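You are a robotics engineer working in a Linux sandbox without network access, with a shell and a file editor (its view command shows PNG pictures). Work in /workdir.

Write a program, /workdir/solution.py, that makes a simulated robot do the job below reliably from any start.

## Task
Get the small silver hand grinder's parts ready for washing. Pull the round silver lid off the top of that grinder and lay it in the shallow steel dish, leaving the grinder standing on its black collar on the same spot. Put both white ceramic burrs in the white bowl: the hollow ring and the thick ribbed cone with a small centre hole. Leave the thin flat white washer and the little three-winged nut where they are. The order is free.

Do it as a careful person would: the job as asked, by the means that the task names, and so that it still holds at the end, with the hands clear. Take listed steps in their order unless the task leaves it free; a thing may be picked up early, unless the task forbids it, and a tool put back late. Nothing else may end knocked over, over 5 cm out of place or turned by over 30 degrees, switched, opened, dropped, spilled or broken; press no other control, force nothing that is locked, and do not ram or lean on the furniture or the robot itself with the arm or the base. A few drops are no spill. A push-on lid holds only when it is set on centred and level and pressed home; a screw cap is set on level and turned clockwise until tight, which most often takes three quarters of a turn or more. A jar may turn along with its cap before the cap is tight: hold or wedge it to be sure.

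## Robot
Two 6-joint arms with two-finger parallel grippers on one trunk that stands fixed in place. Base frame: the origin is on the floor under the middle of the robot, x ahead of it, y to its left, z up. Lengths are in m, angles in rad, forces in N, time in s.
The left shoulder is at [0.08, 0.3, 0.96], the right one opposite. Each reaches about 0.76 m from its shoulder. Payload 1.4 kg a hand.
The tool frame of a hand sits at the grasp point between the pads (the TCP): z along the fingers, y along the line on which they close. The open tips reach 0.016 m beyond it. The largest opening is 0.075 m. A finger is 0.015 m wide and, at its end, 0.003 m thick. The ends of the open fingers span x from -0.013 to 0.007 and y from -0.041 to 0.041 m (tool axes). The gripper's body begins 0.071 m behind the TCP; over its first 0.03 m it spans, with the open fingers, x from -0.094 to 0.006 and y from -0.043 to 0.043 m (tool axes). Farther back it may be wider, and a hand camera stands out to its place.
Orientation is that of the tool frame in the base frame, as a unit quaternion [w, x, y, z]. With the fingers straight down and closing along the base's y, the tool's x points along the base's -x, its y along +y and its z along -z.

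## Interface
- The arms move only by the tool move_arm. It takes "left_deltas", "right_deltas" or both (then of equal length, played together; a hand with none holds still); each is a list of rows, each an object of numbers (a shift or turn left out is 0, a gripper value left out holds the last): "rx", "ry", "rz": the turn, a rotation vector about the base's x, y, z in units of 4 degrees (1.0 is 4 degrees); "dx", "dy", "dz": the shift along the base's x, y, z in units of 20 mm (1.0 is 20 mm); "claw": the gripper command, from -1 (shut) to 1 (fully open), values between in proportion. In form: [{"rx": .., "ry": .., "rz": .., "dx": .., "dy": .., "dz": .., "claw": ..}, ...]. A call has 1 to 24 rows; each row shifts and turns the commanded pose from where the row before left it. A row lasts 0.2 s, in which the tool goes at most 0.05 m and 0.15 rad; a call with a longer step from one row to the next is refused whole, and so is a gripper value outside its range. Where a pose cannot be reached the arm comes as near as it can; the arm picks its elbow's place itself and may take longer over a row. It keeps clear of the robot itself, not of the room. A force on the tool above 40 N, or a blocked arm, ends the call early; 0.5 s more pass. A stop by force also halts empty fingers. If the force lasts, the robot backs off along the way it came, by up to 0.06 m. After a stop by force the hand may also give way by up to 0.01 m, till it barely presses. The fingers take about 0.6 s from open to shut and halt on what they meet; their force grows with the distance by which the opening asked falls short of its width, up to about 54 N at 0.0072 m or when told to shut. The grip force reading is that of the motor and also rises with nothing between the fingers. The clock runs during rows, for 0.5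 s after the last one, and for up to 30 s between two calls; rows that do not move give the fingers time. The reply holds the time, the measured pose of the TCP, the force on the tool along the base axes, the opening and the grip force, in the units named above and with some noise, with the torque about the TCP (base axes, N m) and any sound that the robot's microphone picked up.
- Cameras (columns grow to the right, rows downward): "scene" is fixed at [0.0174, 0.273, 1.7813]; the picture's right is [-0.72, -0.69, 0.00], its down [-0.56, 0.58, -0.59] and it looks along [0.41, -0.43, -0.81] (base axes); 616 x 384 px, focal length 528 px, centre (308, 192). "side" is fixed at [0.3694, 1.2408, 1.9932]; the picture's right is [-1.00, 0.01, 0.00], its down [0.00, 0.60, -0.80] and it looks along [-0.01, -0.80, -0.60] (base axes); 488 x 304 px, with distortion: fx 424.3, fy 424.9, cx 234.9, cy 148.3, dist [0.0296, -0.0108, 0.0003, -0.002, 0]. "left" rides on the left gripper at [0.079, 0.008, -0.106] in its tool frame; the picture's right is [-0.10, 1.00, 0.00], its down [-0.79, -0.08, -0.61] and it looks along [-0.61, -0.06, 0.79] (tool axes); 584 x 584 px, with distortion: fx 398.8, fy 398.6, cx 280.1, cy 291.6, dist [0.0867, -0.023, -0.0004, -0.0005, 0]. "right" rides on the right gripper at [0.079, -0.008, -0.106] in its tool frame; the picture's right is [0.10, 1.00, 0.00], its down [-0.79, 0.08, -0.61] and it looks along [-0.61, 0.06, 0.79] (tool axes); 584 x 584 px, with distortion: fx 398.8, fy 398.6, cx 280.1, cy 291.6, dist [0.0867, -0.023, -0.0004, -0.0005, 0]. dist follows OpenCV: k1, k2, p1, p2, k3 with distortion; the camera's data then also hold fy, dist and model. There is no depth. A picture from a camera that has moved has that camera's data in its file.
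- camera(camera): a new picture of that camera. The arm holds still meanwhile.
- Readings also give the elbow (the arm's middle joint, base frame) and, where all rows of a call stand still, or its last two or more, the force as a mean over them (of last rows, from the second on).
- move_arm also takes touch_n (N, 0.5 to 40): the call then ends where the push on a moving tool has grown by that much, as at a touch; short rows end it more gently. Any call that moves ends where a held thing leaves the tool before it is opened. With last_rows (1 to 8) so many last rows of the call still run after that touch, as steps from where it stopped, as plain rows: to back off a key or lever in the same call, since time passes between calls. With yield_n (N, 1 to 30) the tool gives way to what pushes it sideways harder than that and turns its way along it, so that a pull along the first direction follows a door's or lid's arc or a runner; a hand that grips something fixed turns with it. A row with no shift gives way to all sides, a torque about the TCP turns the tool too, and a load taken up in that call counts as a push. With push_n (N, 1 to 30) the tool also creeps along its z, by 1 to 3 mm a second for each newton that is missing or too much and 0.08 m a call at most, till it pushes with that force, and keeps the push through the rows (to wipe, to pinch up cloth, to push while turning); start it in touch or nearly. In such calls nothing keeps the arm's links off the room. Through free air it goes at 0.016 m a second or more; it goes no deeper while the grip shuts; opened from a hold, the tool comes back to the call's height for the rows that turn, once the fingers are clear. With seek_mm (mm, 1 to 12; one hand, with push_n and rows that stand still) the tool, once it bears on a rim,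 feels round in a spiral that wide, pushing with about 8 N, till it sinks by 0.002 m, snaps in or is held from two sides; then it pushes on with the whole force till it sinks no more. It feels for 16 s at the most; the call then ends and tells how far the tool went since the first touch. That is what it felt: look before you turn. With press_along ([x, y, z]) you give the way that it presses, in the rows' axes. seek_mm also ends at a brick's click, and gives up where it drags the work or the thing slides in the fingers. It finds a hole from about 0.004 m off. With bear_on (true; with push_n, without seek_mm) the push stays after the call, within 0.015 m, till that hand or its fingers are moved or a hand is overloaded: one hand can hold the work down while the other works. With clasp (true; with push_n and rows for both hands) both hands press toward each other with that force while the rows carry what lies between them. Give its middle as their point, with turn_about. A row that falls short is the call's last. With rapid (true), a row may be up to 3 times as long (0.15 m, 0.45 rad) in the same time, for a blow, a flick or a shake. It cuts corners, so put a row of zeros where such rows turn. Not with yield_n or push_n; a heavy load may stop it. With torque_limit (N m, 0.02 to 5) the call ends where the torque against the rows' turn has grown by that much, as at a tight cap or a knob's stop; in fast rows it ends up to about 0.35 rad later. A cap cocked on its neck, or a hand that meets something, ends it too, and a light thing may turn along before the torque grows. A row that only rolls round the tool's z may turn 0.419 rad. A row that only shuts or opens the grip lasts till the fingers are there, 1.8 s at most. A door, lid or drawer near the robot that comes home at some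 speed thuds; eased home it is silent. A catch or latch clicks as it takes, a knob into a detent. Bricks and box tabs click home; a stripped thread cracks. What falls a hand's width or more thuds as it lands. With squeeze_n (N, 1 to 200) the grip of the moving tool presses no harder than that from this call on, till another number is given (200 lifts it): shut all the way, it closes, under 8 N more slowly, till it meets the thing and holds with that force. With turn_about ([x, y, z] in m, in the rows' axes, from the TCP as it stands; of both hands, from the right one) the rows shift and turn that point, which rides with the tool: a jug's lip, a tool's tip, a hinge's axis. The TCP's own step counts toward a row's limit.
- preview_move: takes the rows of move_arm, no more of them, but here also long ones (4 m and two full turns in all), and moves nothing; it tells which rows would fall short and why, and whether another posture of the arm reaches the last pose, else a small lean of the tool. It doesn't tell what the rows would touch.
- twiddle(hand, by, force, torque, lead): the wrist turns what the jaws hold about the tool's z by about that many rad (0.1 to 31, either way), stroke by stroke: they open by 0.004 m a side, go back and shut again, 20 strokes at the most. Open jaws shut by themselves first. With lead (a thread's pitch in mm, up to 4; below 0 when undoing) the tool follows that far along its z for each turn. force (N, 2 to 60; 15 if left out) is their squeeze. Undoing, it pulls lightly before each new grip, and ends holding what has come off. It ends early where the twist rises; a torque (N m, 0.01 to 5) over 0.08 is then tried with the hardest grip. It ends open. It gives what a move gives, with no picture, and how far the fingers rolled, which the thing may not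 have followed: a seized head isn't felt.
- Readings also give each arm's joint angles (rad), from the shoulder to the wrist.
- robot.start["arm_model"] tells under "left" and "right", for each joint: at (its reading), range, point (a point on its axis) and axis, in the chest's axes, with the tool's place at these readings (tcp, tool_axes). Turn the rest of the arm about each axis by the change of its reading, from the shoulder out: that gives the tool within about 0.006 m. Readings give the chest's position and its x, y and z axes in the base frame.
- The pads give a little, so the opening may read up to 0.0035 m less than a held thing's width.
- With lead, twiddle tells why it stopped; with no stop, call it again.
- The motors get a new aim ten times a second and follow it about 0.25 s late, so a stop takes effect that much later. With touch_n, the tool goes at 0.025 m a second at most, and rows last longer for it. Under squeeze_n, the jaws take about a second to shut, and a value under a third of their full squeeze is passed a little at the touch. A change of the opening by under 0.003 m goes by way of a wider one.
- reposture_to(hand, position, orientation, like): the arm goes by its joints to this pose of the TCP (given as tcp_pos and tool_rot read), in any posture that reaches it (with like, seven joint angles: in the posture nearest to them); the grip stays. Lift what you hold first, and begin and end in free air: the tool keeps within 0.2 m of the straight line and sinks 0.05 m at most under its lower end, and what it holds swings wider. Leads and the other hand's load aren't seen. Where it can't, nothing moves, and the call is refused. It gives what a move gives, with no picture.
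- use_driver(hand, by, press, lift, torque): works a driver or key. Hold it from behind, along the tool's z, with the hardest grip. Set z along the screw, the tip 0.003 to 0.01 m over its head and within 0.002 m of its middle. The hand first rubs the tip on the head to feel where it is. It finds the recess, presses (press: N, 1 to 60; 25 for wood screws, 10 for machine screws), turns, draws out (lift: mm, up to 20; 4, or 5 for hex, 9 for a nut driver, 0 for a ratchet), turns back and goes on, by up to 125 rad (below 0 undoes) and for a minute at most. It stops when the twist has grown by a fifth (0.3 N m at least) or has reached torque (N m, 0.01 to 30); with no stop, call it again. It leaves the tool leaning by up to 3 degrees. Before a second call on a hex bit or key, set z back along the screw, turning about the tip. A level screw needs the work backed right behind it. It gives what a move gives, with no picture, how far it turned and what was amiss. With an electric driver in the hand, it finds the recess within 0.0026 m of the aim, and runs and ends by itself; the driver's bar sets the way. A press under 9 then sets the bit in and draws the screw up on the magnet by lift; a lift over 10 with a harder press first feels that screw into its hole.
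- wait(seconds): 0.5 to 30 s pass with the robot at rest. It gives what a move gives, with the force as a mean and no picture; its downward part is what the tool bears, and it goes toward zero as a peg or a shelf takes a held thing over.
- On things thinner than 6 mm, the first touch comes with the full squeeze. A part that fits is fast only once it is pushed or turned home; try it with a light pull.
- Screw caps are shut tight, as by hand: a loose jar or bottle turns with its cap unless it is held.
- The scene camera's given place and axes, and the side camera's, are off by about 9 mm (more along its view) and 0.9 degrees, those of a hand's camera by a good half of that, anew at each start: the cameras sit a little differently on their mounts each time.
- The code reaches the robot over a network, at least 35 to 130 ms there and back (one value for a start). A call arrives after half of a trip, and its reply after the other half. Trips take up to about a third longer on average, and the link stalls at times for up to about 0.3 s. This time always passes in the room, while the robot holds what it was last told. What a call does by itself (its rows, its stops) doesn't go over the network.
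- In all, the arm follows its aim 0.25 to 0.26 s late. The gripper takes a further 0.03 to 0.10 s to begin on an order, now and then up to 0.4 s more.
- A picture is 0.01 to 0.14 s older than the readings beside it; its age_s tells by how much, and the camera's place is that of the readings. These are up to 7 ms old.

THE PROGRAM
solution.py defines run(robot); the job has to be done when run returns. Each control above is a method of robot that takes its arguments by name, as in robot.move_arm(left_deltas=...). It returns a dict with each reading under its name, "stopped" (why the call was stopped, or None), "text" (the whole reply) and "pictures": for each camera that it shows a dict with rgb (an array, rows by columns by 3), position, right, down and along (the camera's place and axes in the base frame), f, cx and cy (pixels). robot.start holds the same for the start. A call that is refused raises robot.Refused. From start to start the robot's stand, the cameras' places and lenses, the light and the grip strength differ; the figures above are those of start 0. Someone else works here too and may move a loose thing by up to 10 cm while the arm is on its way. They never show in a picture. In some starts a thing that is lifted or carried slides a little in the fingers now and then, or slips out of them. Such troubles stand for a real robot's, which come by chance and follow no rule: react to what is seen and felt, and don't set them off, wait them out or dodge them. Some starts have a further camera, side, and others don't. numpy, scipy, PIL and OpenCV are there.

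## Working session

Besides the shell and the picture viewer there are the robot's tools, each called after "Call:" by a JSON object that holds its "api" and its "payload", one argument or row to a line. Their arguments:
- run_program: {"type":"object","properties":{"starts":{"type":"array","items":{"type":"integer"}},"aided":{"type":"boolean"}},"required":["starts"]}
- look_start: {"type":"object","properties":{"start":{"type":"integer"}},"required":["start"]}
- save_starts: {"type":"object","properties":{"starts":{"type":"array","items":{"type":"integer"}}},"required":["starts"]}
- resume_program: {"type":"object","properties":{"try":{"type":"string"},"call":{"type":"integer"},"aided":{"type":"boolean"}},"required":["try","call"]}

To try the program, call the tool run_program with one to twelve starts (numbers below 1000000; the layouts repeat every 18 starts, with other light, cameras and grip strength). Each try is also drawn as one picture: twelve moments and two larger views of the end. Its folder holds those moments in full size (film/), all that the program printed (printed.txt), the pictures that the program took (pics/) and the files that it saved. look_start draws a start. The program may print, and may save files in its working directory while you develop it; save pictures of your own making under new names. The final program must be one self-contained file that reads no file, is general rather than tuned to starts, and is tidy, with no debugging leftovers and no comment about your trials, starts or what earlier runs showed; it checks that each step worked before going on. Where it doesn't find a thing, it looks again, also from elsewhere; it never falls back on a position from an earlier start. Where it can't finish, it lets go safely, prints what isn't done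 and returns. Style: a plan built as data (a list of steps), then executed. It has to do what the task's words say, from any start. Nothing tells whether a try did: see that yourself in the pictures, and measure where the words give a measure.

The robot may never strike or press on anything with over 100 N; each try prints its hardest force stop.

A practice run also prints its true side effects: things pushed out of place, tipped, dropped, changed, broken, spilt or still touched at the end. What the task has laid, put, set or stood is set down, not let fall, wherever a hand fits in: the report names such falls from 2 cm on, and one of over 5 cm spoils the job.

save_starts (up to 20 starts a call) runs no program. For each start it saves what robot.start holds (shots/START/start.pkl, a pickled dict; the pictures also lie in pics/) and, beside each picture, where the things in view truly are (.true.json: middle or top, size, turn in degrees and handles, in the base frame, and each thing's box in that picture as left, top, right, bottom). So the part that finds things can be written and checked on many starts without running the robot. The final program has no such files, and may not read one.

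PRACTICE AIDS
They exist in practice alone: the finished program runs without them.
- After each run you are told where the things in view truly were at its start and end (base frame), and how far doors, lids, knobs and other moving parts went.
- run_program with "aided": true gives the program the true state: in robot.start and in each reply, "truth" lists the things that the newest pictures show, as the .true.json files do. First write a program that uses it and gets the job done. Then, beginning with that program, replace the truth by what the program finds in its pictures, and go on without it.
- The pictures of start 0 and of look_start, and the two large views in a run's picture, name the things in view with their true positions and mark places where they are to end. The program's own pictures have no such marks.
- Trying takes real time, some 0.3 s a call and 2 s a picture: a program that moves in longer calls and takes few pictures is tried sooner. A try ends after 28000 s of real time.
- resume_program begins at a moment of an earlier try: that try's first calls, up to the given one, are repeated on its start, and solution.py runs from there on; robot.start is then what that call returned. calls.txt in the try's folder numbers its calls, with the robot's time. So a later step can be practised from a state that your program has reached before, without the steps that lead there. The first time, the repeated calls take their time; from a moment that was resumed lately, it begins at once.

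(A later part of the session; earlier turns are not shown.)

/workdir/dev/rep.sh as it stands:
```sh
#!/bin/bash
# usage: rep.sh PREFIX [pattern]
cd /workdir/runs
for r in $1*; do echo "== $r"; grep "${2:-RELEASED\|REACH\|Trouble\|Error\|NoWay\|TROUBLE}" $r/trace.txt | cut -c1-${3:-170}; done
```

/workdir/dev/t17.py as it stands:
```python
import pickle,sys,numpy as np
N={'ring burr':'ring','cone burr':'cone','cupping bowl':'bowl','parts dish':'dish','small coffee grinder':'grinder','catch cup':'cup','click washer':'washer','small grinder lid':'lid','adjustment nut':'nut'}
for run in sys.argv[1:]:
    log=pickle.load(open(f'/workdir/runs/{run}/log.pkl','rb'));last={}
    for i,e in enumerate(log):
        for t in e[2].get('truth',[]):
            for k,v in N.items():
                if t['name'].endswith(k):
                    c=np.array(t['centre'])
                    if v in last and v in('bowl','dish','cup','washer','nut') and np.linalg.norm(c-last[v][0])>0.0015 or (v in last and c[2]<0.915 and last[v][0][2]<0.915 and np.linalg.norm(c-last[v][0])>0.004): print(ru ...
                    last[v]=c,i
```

Call:
{"api": "run_program", "payload": {
  "starts": [0,1,3,5],
  "aided": true
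}}

```text
start 0: the program ran to its end; ended at 200 s after 120 calls; force stops 0; side effects: grinder is still touched; grinder lid is still touched; picture: runs/018_start0/film.png
truly, at the start (base frame, m): small coffee grinder middle [0.53, -0.07, 0.961], turned 90.0 degrees; small grinder cone burr middle [0.54, 0.05, 0.908], turned 90.0 degrees; white cupping bowl middle [0.43, 0.03, 0.929], turned 90.0 degrees; small grinder ring burr middle [0.5, 0.13, 0.907], turned 90.0 degrees; dark roast jar lid middle [0.4, -0.64, 0.996], turned 90.0 degrees; dark roast jar middle [0.4, -0.64, 0.947], turned 90.0 degrees; small grinder catch cup middle [0.415, -0.296, 0.926], turned 90.0 degrees; plunger middle [0.449, 0.605, 1.023], turned 110.0 degrees; coffee press middle [0.44, 0.63, 0.986], turned 110.0 degrees; light roast jar lid middle [0.44, -0.75, 0.996], turned 90.0 degrees; steel parts dish middle [0.46, -0.19, 0.912], turned 90.0 degrees; light roast jar middle [0.44, -0.75, 0.947], turned 90.0 degrees; small grinder lid middle [0.53, -0.07, 1.0], turned 90.0 degrees
truly, at the end (base frame, m): small coffee grinder middle [0.481, -0.103, 1.008], turned 70.0 degrees; small grinder cone burr middle [0.429, 0.033, 0.915], turned 76.0 degrees; white cupping bowl middle [0.43, 0.03, 0.929], turned 90.0 degrees; small grinder ring burr middle [0.429, 0.032, 0.914], turned 75.0 degrees; small grinder lid middle [0.48, -0.103, 1.047], turned 70.0 degrees; small grinder shaft middle [0.481, -0.103, 0.993], turned to -0.1 degrees (shut 0.0, open 360.0); steel parts dish middle [0.46, -0.19, 0.912], turned 90.0 degrees; small grinder catch cup middle [0.415, -0.296, 0.926], turned 90.0 degrees; small grinder click washer middle [0.675, 0.008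, 0.902], turned 105.0 degrees; small grinder crank knob middle [0.748, -0.169, 0.923], turned to -0.0 degrees (shut 0.0, open 360.0); small grinder crank handle middle [0.767, -0.121, 0.902], turned -112.0 degrees; glass succulent planter middle [0.9, -0.05, 0.942], turned 90.0 degrees
truly, parts that move: small grinder crank knob turns from 0 (shut) to 360 (open) degrees: -0 at the start, -0 to -0 on the way, -0 at the end; small grinder shaft turns from 0 (shut) to 360 (open) degrees: -0 at the start, -0.1 to -0 on the way, -0.1 at the end
ast):
  File "solution.py", line 1308, in run
    _run(robot)
    ~~~~^^^^^^^
  File "solution.py", line 1217, in run
    step(job, *names)
    ~~~~^^^^^^^^^^^^^
  File "solution.py", line 1162, in pull_lid
    raise Trouble('the lid does not come off')
<run_path>.Trouble: the lid does not come off

start 1: the program ran to its end; ended at 264 s after 159 calls; force stops 0; side effects: grinder was pushed out of place; grinder is still touched; grinder lid is still touched; picture: runs/018_start1/film.png
truly, at the start (base frame, m): small coffee grinder middle [0.63, -0.07, 0.961], turned 90.0 degrees; small grinder cone burr middle [0.64, 0.05, 0.908], turned 90.0 degrees; white cupping bowl middle [0.53, 0.03, 0.929], turned 90.0 degrees; small grinder ring burr middle [0.6, 0.13, 0.907], turned 90.0 degrees; small grinder catch cup middle [0.515, -0.296, 0.926], turned 90.0 degrees; steel parts dish middle [0.56, -0.19, 0.912], turned 90.0 degrees; dark roast jar middle [0.5, -0.64, 0.947], turned 90.0 degrees; coffee press middle [0.54, 0.63, 0.986], turned 110.0 degrees; dark roast jar lid middle [0.5, -0.64, 0.996], turned 90.0 degrees; small grinder lid middle [0.63, -0.07, 1.0], turned 90.0 degrees; plunger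 middle [0.549, 0.605, 1.023], turned 110.0 degrees
truly, at the end (base frame, m): small coffee grinder middle [0.459, -0.097, 1.016], turned 16.0 degrees; small grinder cone burr middle [0.531, 0.029, 0.92], turned 72.0 degrees; white cupping bowl middle [0.529, 0.03, 0.929], turned 90.0 degrees; small grinder ring burr middle [0.534, 0.027, 0.914], turned 84.0 degrees; small grinder lid middle [0.458, -0.097, 1.056], turned 16.0 degrees; small grinder shaft middle [0.459, -0.097, 1.001], turned to 0.0 degrees (shut 0.0, open 360.0); steel parts dish middle [0.56, -0.19, 0.912], turned 90.0 degrees; small grinder catch cup middle [0.515, -0.296, 0.926], turned 90.0 degrees; small grinder click washer middle [0.775, 0.008, 0.902], turned 105.0 degrees; small grinder adjustment nut middle [0.805, -0.012, 0.903], turned 130.0 degrees; small grinder crank knob middle [0.848, -0.169, 0.923], turned to -0.0 degrees (shut 0.0, open 360.0); small grinder crank handle middle [0.867, -0.121, 0.902], turned -112.0 degrees
truly, parts that move: small grinder crank knob turns from 0 (shut) to 360 (open) degrees: -0 at the start, -0 to -0 on the way, -0 at the end; small grinder shaft turns from 0 (shut) to 360 (open) degrees: -0 at the start, -0 to -0 on the way, 0 at the end
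ast):
  File "solution.py", line 1308, in run
    _run(robot)
    ~~~~^^^^^^^
  File "solution.py", line 1217, in run
    step(job, *names)
    ~~~~^^^^^^^^^^^^^
  File "solution.py", line 1162, in pull_lid
    raise Trouble('the lid does not come off')
<run_path>.Trouble: the lid does not come off

start 3: the program ran to its end; ended at 205 s after 122 calls; force stops 0; side effects: grinder is still touched; grinder lid is still touched; picture: runs/018_start3/film.png
truly, at the start (base frame, m): small coffee grinder middle [0.53, -0.07, 0.961], turned 90.0 degrees; small grinder cone burr middle [0.54, 0.05, 0.908], turned 90.0 degrees; white cupping bowl middle [0.43, 0.03, 0.929], turned 90.0 degrees; small grinder ring burr middle [0.5, 0.13, 0.907], turned 90.0 degrees; dark roast jar lid middle [0.4, -0.64, 0.996], turned 90.0 degrees; dark roast jar middle [0.4, -0.64, 0.947], turned 90.0 degrees; small grinder catch cup middle [0.415, -0.296, 0.926], turned 90.0 degrees; plunger middle [0.449, 0.605, 1.023], turned 110.0 degrees; coffee press middle [0.44, 0.63, 0.986], turned 110.0 degrees; light roast jar lid middle [0.44, -0.75, 0.996], turned 90.0 degrees; light roast jar middle [0.44, -0.75, 0.947], turned 90.0 degrees; steel parts dish middle [0.46, -0.19, 0.912], turned 90.0 degrees; small grinder lid middle [0.53, -0.07, 1.0], turned 90.0 degrees
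truly, at the end (base frame, m): small coffee grinder middle [0.48, -0.123, 1.017], turned 64.0 degrees; small grinder cone burr middle [0.428, 0.031, 0.915], turned 74.0 degrees; white cupping bowl middle [0.43, 0.03, 0.929], turned 90.0 degrees; small grinder ring burr middle [0.427, 0.031, 0.914], turned 75.0 degrees; small grinder lid middle [0.48, -0.123, 1.059], turned 64.0 degrees; small grinder shaft middle [0.481, -0.123, 1.002], turned to 0.1 degrees (shut 0.0, open 360.0); steel parts dish middle [0.46, -0.19, 0.912], turned 90.0 degrees; small grinder catch cup middle [0.415, -0.296, 0.926], turned 90.0 degrees; small grinder click washer middle [0.675, 0.008, 0.902], turned 105.0 degrees; small grinder adjustment nut middle [0.705, -0.012, 0.903], turned 130.0 degrees; small grinder crank knob middle [0.748, -0.169, 0.923], turned to -0.0 degrees (shut 0.0, open 360.0); small grinder crank handle middle [0.767, -0.121, 0.902], turned -112.0 degrees; glass succulent planter middle [0.9, -0.05, 0.942], turned 90.0 degrees
truly, parts that move: small grinder crank knob turns from 0 (shut) to 360 (open) degrees: -0 at the start, -0 to -0 on the way, -0 at the end; small grinder shaft turns from 0 (shut) to 360 (open) degrees: -0 at the start, -0 to 0.1 on the way, 0.1 at the end; tall grinder crank knob turns from 0 (shut) to 360 (open) degrees: 0 at the start, 0 to 0 on the way, 0 at the end
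ast):
  File "solution.py", line 1308, in run
    _run(robot)
    ~~~~^^^^^^^
  File "solution.py", line 1217, in run
    step(job, *names)
    ~~~~^^^^^^^^^^^^^
  File "solution.py", line 1162, in pull_lid
    raise Trouble('the lid does not come off')
<run_path>.Trouble: the lid does not come off

start 5: the program ran to its end; ended at 224 s after 132 calls; force stops 0; side effects: grinder was pushed out of place; grinder is still touched; grinder lid is still touched; picture: runs/018_start5/film.png
truly, at the start (base frame, m): small coffee grinder middle [0.58, -0.07, 0.961], turned 90.0 degrees; small grinder cone burr middle [0.59, 0.05, 0.908], turned 90.0 degrees; white cupping bowl middle [0.48, 0.03, 0.929], turned 90.0 degrees; small grinder ring burr middle [0.55, 0.13, 0.907], turned 90.0 degrees; small grinder catch cup middle [0.465, -0.296, 0.926], turned 90.0 degrees; steel parts dish middle [0.51, -0.19, 0.912], turned 90.0 degrees; small grinder lid middle [0.58, -0.07, 1.0], turned 90.0 degrees; dark roast jar middle [0.45, -0.64, 0.947], turned 90.0 degrees; coffee press middle [0.49, 0.63, 0.986], turned 110.0 degrees; dark roast jar lid middle [0.45, -0.64, 0.996], turned 90.0 degrees; plunger middle [0.499, 0.605, 1.023], turned 110.0 degrees
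truly, at the end (base frame, m): small coffee grinder middle [0.411, -0.103, 1.012], turned 14.0 degrees; small grinder cone burr middle [0.477, 0.03, 0.915], turned 105.0 degrees; white cupping bowl middle [0.48, 0.03, 0.929], turned 90.0 degrees; small grinder ring burr middle [0.477, 0.031, 0.914], turned 76.0 degrees; small grinder lid middle [0.41, -0.102, 1.053], turned 14.0 degrees; small grinder shaft middle [0.412, -0.104, 0.997], turned to -0.0 degrees (shut 0.0, open 360.0); steel parts dish middle [0.51, -0.19, 0.912], turned 90.0 degrees; small grinder catch cup middle [0.465, -0.296, 0.926], turned 90.0 degrees; small grinder click washer middle [0.725, 0.008, 0.902], turned 105.0 degrees; small grinder adjustment nut middle [0.755, -0.012, 0.903], turned 130.0 degrees; small grinder crank knob middle [0.798, -0.169, 0.923], turned to -0.0 degrees (shut 0.0, open 360.0); small grinder crank handle middle [0.817, -0.121, 0.902], turned -112.0 degrees
truly, parts that move: small grinder crank knob turns from 0 (shut) to 360 (open) degrees: -0 at the start, -0 to -0 on the way, -0 at the end; small grinder shaft turns from 0 (shut) to 360 (open) degrees: -0 at the start, -0 to -0 on the way, -0 at the end
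ast):
  File "solution.py", line 1308, in run
    _run(robot)
    ~~~~^^^^^^^
  File "solution.py", line 1217, in run
    step(job, *names)
    ~~~~^^^^^^^^^^^^^
  File "solution.py", line 1162, in pull_lid
    raise Trouble('the lid does not come off')
<run_path>.Trouble: the lid does not come off
```

```bash
cd /workdir/dev; ./rep.sh 018 'pull\|RELEASED\|REACH\|Trouble\|Error\|NoWay\|grasp' 190; python3 t17.py $(cd ../runs; ls -d 018*)
```

```text
== 018_start0
 27   grasp ring 0.0372
 48   grasp cone 0.0267
 62   pull plan 63 [ 0.483 -0.085  0.9  ] yaws -75 -95 [80. 55.] reach 0.027 slack [55. 40.] 40 room [24. 17.] 17 inland 0.131 6
 65   pull plan 68 [ 0.483 -0.085  0.9  ] yaws -75 -95 [80. 55.] reach 0.027 slack [50. 35.] 34 room [24. 17.] 17 inland 0.13 6
 72   grasp grinder 0.0462
 82 STEP pull the lid off T154
 92   grasp lid 0.0465
 94   pull -0.1 [-0.8 -1.   1.  -0.3  0.2 -0.3] [-0.5 -0.8  1.  -0.4  0.3 -0.2] [-3.  -1.9 -4.4] [-1.2  0.5 -0.5] 0.0465 False
 96   pull 0.2 [-1.  -2.8  3.6 -0.8  0.4 -0.5] [-0.8 -2.1  4.  -1.   0.6 -0.4] [-5.5  0.2 -4.3] [-3.8  1.6 -1. ] 0.0465 False
 98   pull 0.5 [-1.3 -3.2  3.8 -0.7  0.3 -0.5] [-0.4 -3.6  4.5 -1.   0.5 -0.6] [-3.7  0.9 -6. ] [-3.7  2.  -1.7] 0.0462 False
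100   pull 0.8 [-1.7 -3.4  5.2 -0.5  0.2 -0.4] [-0.1 -4.3  6.2 -1.2  0.4 -0.7] [-4.5  0.6 -6.2] [-2.7  1.1 -0.7] 0.0462 False
102   pull 1.0 [-1.6 -5.   6.9 -0.6  0.1 -0.3] [-0.4 -6.   8.1 -1.2  0.5 -0.5] [-3.9  0.5 -6. ] [1.6 0.4 1. ] 0.0462 False
104   pull 1.5 [-1.  -5.9  9.1 -0.7 -0.2 -0.1] [ 0.  -6.9 10.8 -0.9  0.5 -0.3] [-4.   1.7 -7.1] [ 0.4 -0.8  1.1] 0.0465 False
106   pull 2.1 [-0.7 -6.3 13.6 -0.4 -0.3  0. ] [ 0.2 -7.3 15.8 -0.3  0.5 -0.1] [-0.6 -0.3 -6. ] [-0.1  0.5  1. ] 0.0465 False
108   pull 2.0 [ 0.2 -7.  19.1 -0.5 -0.7  0.1] [ 0.8 -7.9 21.2 -0.3  0.2 -0.1] [-2.4  1.6 -7.8] [ 7.  -2.5  3.5] 0.0465 False
110   pull 2.8 [ 0.6 -8.1 24.  -0.8 -0.8 -0.1] [ 0.5 -8.4 26.9 -0.3  0.2 -0.2] [-4.1 -0.2 -7.5] [-9.6  4.7 -1.1] 0.0465 False
112   pull 2.1 [ 1.2 -8.5 28.5 -0.3 -0.6 -0.3] [ 0.3 -8.4 30.7 -0.3  0.5 -0.3] [-5.9  0.1 -9.3] [ 0.2 -0.3  4.4] 0.0465 False
114   pull 2.6 [  1.7 -10.1  30.9  -0.6  -0.5  -0.1] [ 0.8 -9.2 33.6 -0.6  0.7 -0. ] [ -8.9  -0.4 -13.3] [ 0.5 -0.5  4.3] 0.0465 False
116   pull 2.6 [  2.4 -10.1  34.1  -0.5  -0.7  -0.1] [ 1.2 -9.7 36.8 -0.4  0.4 -0.1] [ -4.8   0.6 -10. ] [-1.8  1.4  4. ] 0.0465 False
118   pull 3.1 [  3.1 -11.3  35.8  -0.7  -0.5  -0.3] [  1.3 -11.   39.   -0.4   0.4  -0.2] [ -5.3  -0.1 -11. ] [-0.9  0.2  4.7] 0.0465 False
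120   pull 2.6 [  3.5 -12.8  40.7  -0.9  -0.7  -0.2] [  1.6 -11.7  43.4  -0.6   0.8  -0.2] [ -6.1   0.9 -12. ] [ 9.2 -3.5  8.1] 0.0465 False
  File "solution.py", line 1162, in pull_lid
    raise Trouble('the lid does not come off')
<run_path>.Trouble: the lid does not come off
== 018_start1
 40   grasp ring 0.0374
 67   grasp cone 0.0266
 81   pull plan 80 [ 0.458 -0.092  0.9  ] yaws -10 -85 [85. 55.] reach 0.031 slack [39. 53.] 39 room [24. 23.] 21 inland 0.048 23
 84   pull plan 81 [ 0.457 -0.092  0.9  ] yaws -10 -85 [85. 55.] reach 0.031 slack [38. 54.] 38 room [23. 23.] 21 inland 0.047 23
 94   grasp grinder 0.046
119 STEP pull the lid off T214
131   grasp lid 0.0464
133   pull 0.0 [-0.3 -0.3  0.3 -0.1  0.1 -0.1] [-0.4  0.1  0.4 -0.2  0.2 -0. ] [-5.5  0.2 -3.6] [-0.6  0.3 -0.4] 0.0464 False
135   pull 0.5 [-0.7 -1.3  1.8 -0.6  0.5 -0. ] [-0.4 -0.5  2.5 -0.5  0.6 -0. ] [-1.1 -0.2 -1.7] [-1.4 -0.1 -0.2] 0.0464 False
137   pull 0.4 [-1.1 -2.2  3.3 -1.   0.2 -0.3] [-0.1 -1.5  4.  -0.8  0.6 -0.2] [-4.1 -0.1 -5.6] [-1.4 -0.5  0.1] 0.0464 False
139   pull 1.0 [-0.6 -3.5  5.6 -0.9 -0.1 -0.5] [ 1.  -2.8  6.9 -1.1  0.5 -0.2] [-5.   0.4 -6.3] [-1.3  0.2  0. ] 0.0463 False
141   pull 1.4 [-0.9 -4.   5.9 -0.5 -0.3 -0.5] [ 1.4 -3.4  7.5 -1.   0.4 -0.3] [ 1.9  0.4 -3.1] [-1.1 -0.1 -0.2] 0.0463 False
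143   pull 1.4 [ 0.6 -4.9  9.3 -0.5 -0.7 -0.4] [ 2.2 -4.5 10.9 -0.8  0.1 -0.3] [-3.4  0.4 -8.1] [-1.7  0.5  0. ] 0.0463 False
145   pull 1.8 [ 0.8 -5.4 11.8 -0.3 -0.8 -0.4] [ 2.1 -5.1 13.7 -0.7  0.1 -0.2] [-3.7 -0.3 -7.3] [-0.4  1.3 -0.3] 0.0463 False
147   pull 2.1 [ 1.6 -7.4 19.  -0.8 -0.8 -0.5] [ 2.2 -6.5 21.3 -0.5  0.2 -0.3] [-5.2  0.1 -8.5] [0.5 0.5 0.8] 0.0463 False
149   pull 2.6 [ 1.7 -8.1 22.2 -0.6 -0.9 -0.4] [ 2.8 -7.5 25.  -0.6  0.3 -0.2] [-5.7  0.1 -8.8] [-0.8  1.2  1.8] 0.0463 False
151   pull 2.7 [ 2.4 -9.3 27.7 -0.6 -0.8 -0.2] [ 3.  -7.7 30.6 -0.3  0.2  0.1] [-4.5  0.8 -8.4] [-0.8  2.5  2.8] 0.0463 False
153   pull 3.0 [  1.8 -10.   29.8  -0.3  -0.7  -0.2] [ 2.1 -8.7 32.9 -0.5  0.3 -0.1] [-3.  -1.6 -8.6] [-3.1  3.   1.2] 0.0463 False
155   pull 3.6 [ 2.9 -9.9 33.2 -0.3 -0.9 -0.2] [ 2.4 -9.  36.9 -0.5  0.  -0.1] [-3.2 -0.6 -9.8] [-2.3  2.3  2.7] 0.0463 False
157   pull 3.4 [  4.  -11.6  38.8  -0.7  -1.   -0.3] [  3.5 -10.   42.4  -0.5  -0.   -0.1] [ -3.8  -1.2 -10.3] [-2.3  2.5  3.2] 0.0463 False
159   pull 4.2 [  3.6 -11.8  42.6  -0.2  -0.7  -0.2] [  3.4 -10.2  46.8  -0.3   0.1  -0.3] [-3.2 -0.6 -9.6] [-2.   2.5  3.6] 0.0463 False
  File "solution.py", line 1162, in pull_lid
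    raise Trouble('the lid does not come off')
<run_path>.Trouble: the lid does not come off
== 018_start3
 21   grasp ring 0.0372
 49   grasp cone 0.0265
 60   pull plan 55 [ 0.511 -0.098  0.9  ] yaws -75 -95 [80. 55.] reach 0.03 slack [56. 37.] 37 room [24. 30.] 24 inland 0.158 5
 63   pull plan 56 [ 0.481 -0.108  0.9  ] yaws -75 -100 [80. 55.] reach 0.035 slack [54. 32.] 32 room [25. 28.] 24 inland 0.127 6
 77   grasp grinder 0.0463
 85 STEP pull the lid off T159
 94   grasp lid 0.0468
 96   pull 0.2 [-0.4 -0.3  0.3 -0.   0.   0.1] [-0.5 -0.1  0.5 -0.   0.2  0. ] [-4.3 -1.3 -3.4] [-4.3  1.5 -2. ] 0.0468 False
 98   pull 0.3 [-2.2 -1.5  2.4 -0.7  0.8 -0.3] [-1.5 -1.7  2.9 -0.7  1.1 -0.2] [-4.7 -0.3 -3.7] [-5.3  2.4 -1.8] 0.0468 True
100   pull 0.2 [-2.3 -2.4  3.2 -0.9  0.5 -0.4] [-0.9 -3.2  3.7 -1.   0.9 -0.2] [-8.2  1.6 -6.8] [-1.4 -0.2  0.4] 0.0468 False
102   pull 0.9 [-2.  -2.4  3.5 -0.4  0.2 -0.3] [-0.8 -3.4  4.6 -1.   0.7 -0.2] [-0.8 -1.1 -3.7] [-0.7  1.3 -0.2] 0.0465 False
104   pull 1.5 [-1.8 -2.4  3.6 -0.4  0.  -0.3] [-0.4 -3.7  5.3 -1.   0.6 -0.3] [ 2.3  0.9 -3.3] [ 3.4 -0.6  0.3] 0.0465 False
106   pull 1.9 [-2.  -2.4  5.2 -0.4 -0.3  0.1] [-1.  -3.6  7.2 -0.9  0.6 -0. ] [-2.4 -0.7 -6.1] [-0.3  1.6 -0.7] 0.0468 False
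108   pull 1.7 [-2.1 -1.6 10.3  0.2 -0.5  0.1] [-1.  -3.1 12.  -0.3  0.3 -0. ] [ 0.4 -0.4 -4.6] [-3.8  2.9 -0.7] 0.0468 False
110   pull 2.8 [-1.6 -4.  15.3 -0.9 -0.8 -0.3] [-1.  -5.  18.2 -0.4  0.2 -0.3] [-1.8  0.1 -7.6] [-3.2  1.9  1.3] 0.0468 False
112   pull 3.5 [-1.5 -3.6 17.8 -0.6 -0.6 -0.2] [-0.9 -5.2 21.4 -0.4  0.1 -0.3] [-1.3 -0.9 -7.5] [-2.3  2.7 -0.2] 0.0465 False
114   pull 3.6 [-1.4 -4.8 24.2 -0.9 -0.7 -0.2] [-0.9 -5.8 28.  -0.6  0.  -0.6] [-3.8 -0.6 -8. ] [-2.3  1.9  1.4] 0.0465 False
116   pull 4.4 [-1.7 -7.2 28.1 -1.3 -0.7 -1. ] [-1.6 -8.3 32.8 -1.   0.8 -0.7] [-5.7  0.5 -9.1] [0.6 0.5 3.4] 0.0468 False
118   pull 5.0 [-1.3 -8.  30.9 -0.9 -0.8 -0.6] [-1.4 -9.2 36.1 -0.9  0.5 -0.6] [-6.6  0.4 -9.8] [-0.6  1.1  3.5] 0.0468 False
120   pull 5.6 [-0.6 -8.7 39.7 -0.4 -0.8 -0.1] [ -0.7 -10.3  45.3  -0.5  -0.   -0.5] [-3.7 -0.3 -8.6] [1.1 1.1 5.4] 0.0465 False
122   pull 10.2 [ 0.2 -9.3 40.1 -0.4 -0.8  0.1] [  0.3 -10.2  50.3  -0.   -0.1  -0.4] [-5.7  0.1 -9.6] [0.6 0.6 6.7] 0.0465 False
  File "solution.py", line 1162, in pull_lid
    raise Trouble('the lid does not come off')
<run_path>.Trouble: the lid does not come off
== 018_start5
 25   grasp ring 0.0374
 47   grasp cone 0.0266
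 62   pull plan 76 [ 0.41 -0.09  0.9 ] yaws -10 -85 [85. 55.] reach 0.031 slack [58. 56.] 52 room [22. 21.] 21 inland 0.045 25
 65   pull plan 76 [ 0.409 -0.091  0.9  ] yaws -10 -85 [85. 55.] reach 0.031 slack [58. 56.] 52 room [22. 21.] 21 inland 0.044 25
 72   grasp grinder 0.0459
 95 STEP pull the lid off T180
104   grasp lid 0.0462
106   pull 0.2 [ 0.  -0.4  0.4 -0.1 -0.  -0.2] [ 0.3 -0.4  0.6 -0.3  0.  -0.2] [-4.6 -1.4 -4.6] [-2.8  1.9 -1.8] 0.0462 False
108   pull 0.2 [ 0.8 -1.1  2.8 -0.4  0.1 -0.1] [ 1.  -1.4  3.1 -0.6  0.2 -0.1] [-4.1 -0.3 -3.2] [-3.3  1.4 -1.2] 0.0462 False
110   pull 0.6 [ 0.6 -2.3  4.8 -0.6  0.  -0.1] [ 2.1 -2.9  5.6 -0.8  0.1 -0.2] [-3.5  0.3 -3.4] [-3.1  1.2 -1. ] 0.0462 False
112   pull 0.8 [ 0.6 -3.5  6.4 -0.6  0.1 -0.1] [ 2.7 -3.8  7.4 -1.1  0.2 -0.3] [-4.5  1.7 -5.3] [-2.6  0.4 -1.6] 0.0462 False
114   pull 0.9 [ 1.7 -4.2  9.3 -0.6 -0.2 -0.1] [ 3.1 -5.  10.4 -1.   0.  -0.2] [-1.5  2.5 -4.6] [-0.2 -1.7 -0.5] 0.0462 False
116   pull 1.4 [ 1.9 -5.3 12.4 -0.6 -0.5 -0.4] [ 3.4 -6.3 13.9 -0.5  0.2  0. ] [-3.9  1.7 -7.1] [-2.9  2.5  0.2] 0.0462 True
118   pull 2.1 [ 2.3 -6.8 16.  -1.  -0.8 -0.7] [ 3.  -7.2 18.3 -0.8  0.4 -0.3] [-1.1 -0.2 -6.5] [ 0.1  1.2 -0.6] 0.0462 False
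120   pull 2.4 [ 2.1 -7.5 17.7 -0.4 -0.8 -0.8] [ 3.4 -7.9 20.2 -0.6  0.3 -0.2] [-2.4  0.2 -7.2] [0.1 0.9 0.7] 0.0462 False
122   pull 2.6 [ 2.6 -9.5 23.  -0.9 -0.9 -0.7] [ 3.3 -9.2 25.7 -0.6  0.4 -0.1] [-4.6 -1.  -8.3] [-0.7  1.5  0.5] 0.0462 False
124   pull 2.8 [ 1.9 -9.5 23.9 -0.2 -0.5 -0.7] [ 3.  -9.8 26.8 -0.6  0.5 -0.3] [-2.7  0.9 -7.5] [-2.3  2.7  1.6] 0.0462 False
126   pull 3.1 [  1.8 -11.   26.4  -0.4  -0.6  -0.6] [  3.1 -11.2  29.6  -0.5   0.5  -0.2] [ 1.1  0.  -7.5] [-1.5  2.2  1.9] 0.0462 False
128   pull 3.9 [  2.3 -11.6  30.   -0.5  -0.7  -0. ] [  2.6 -10.7  33.9  -0.2   0.3  -0.1] [-0.1 -0.3 -8.3] [-2.7  3.3  1.3] 0.0462 False
130   pull 4.1 [  4.2 -13.2  37.   -0.8  -1.1  -0.1] [  4.1 -11.9  41.2  -0.3  -0.2  -0.1] [ -2.   -0.9 -10.5] [-1.9  1.5  2.9] 0.0462 False
132   pull 4.3 [  5.3 -14.1  42.3  -1.   -1.   -0. ] [  4.4 -13.5  46.7  -0.3  -0.3  -0.3] [ -3.3  -0.2 -10.3] [-2.6  2.8  3.2] 0.0462 False
  File "solution.py", line 1162, in pull_lid
    raise Trouble('the lid does not come off')
<run_path>.Trouble: the lid does not come off
018_start0 48 49 cone [0.541 0.051 0.908] [0.537 0.053 0.914] 90.0 1
018_start1 67 68 cone [0.64  0.051 0.908] [0.638 0.053 0.914] 89.0 1
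018_start5 47 48 cone [0.587 0.049 0.908] [0.586 0.049 0.914] 90.0 1
```

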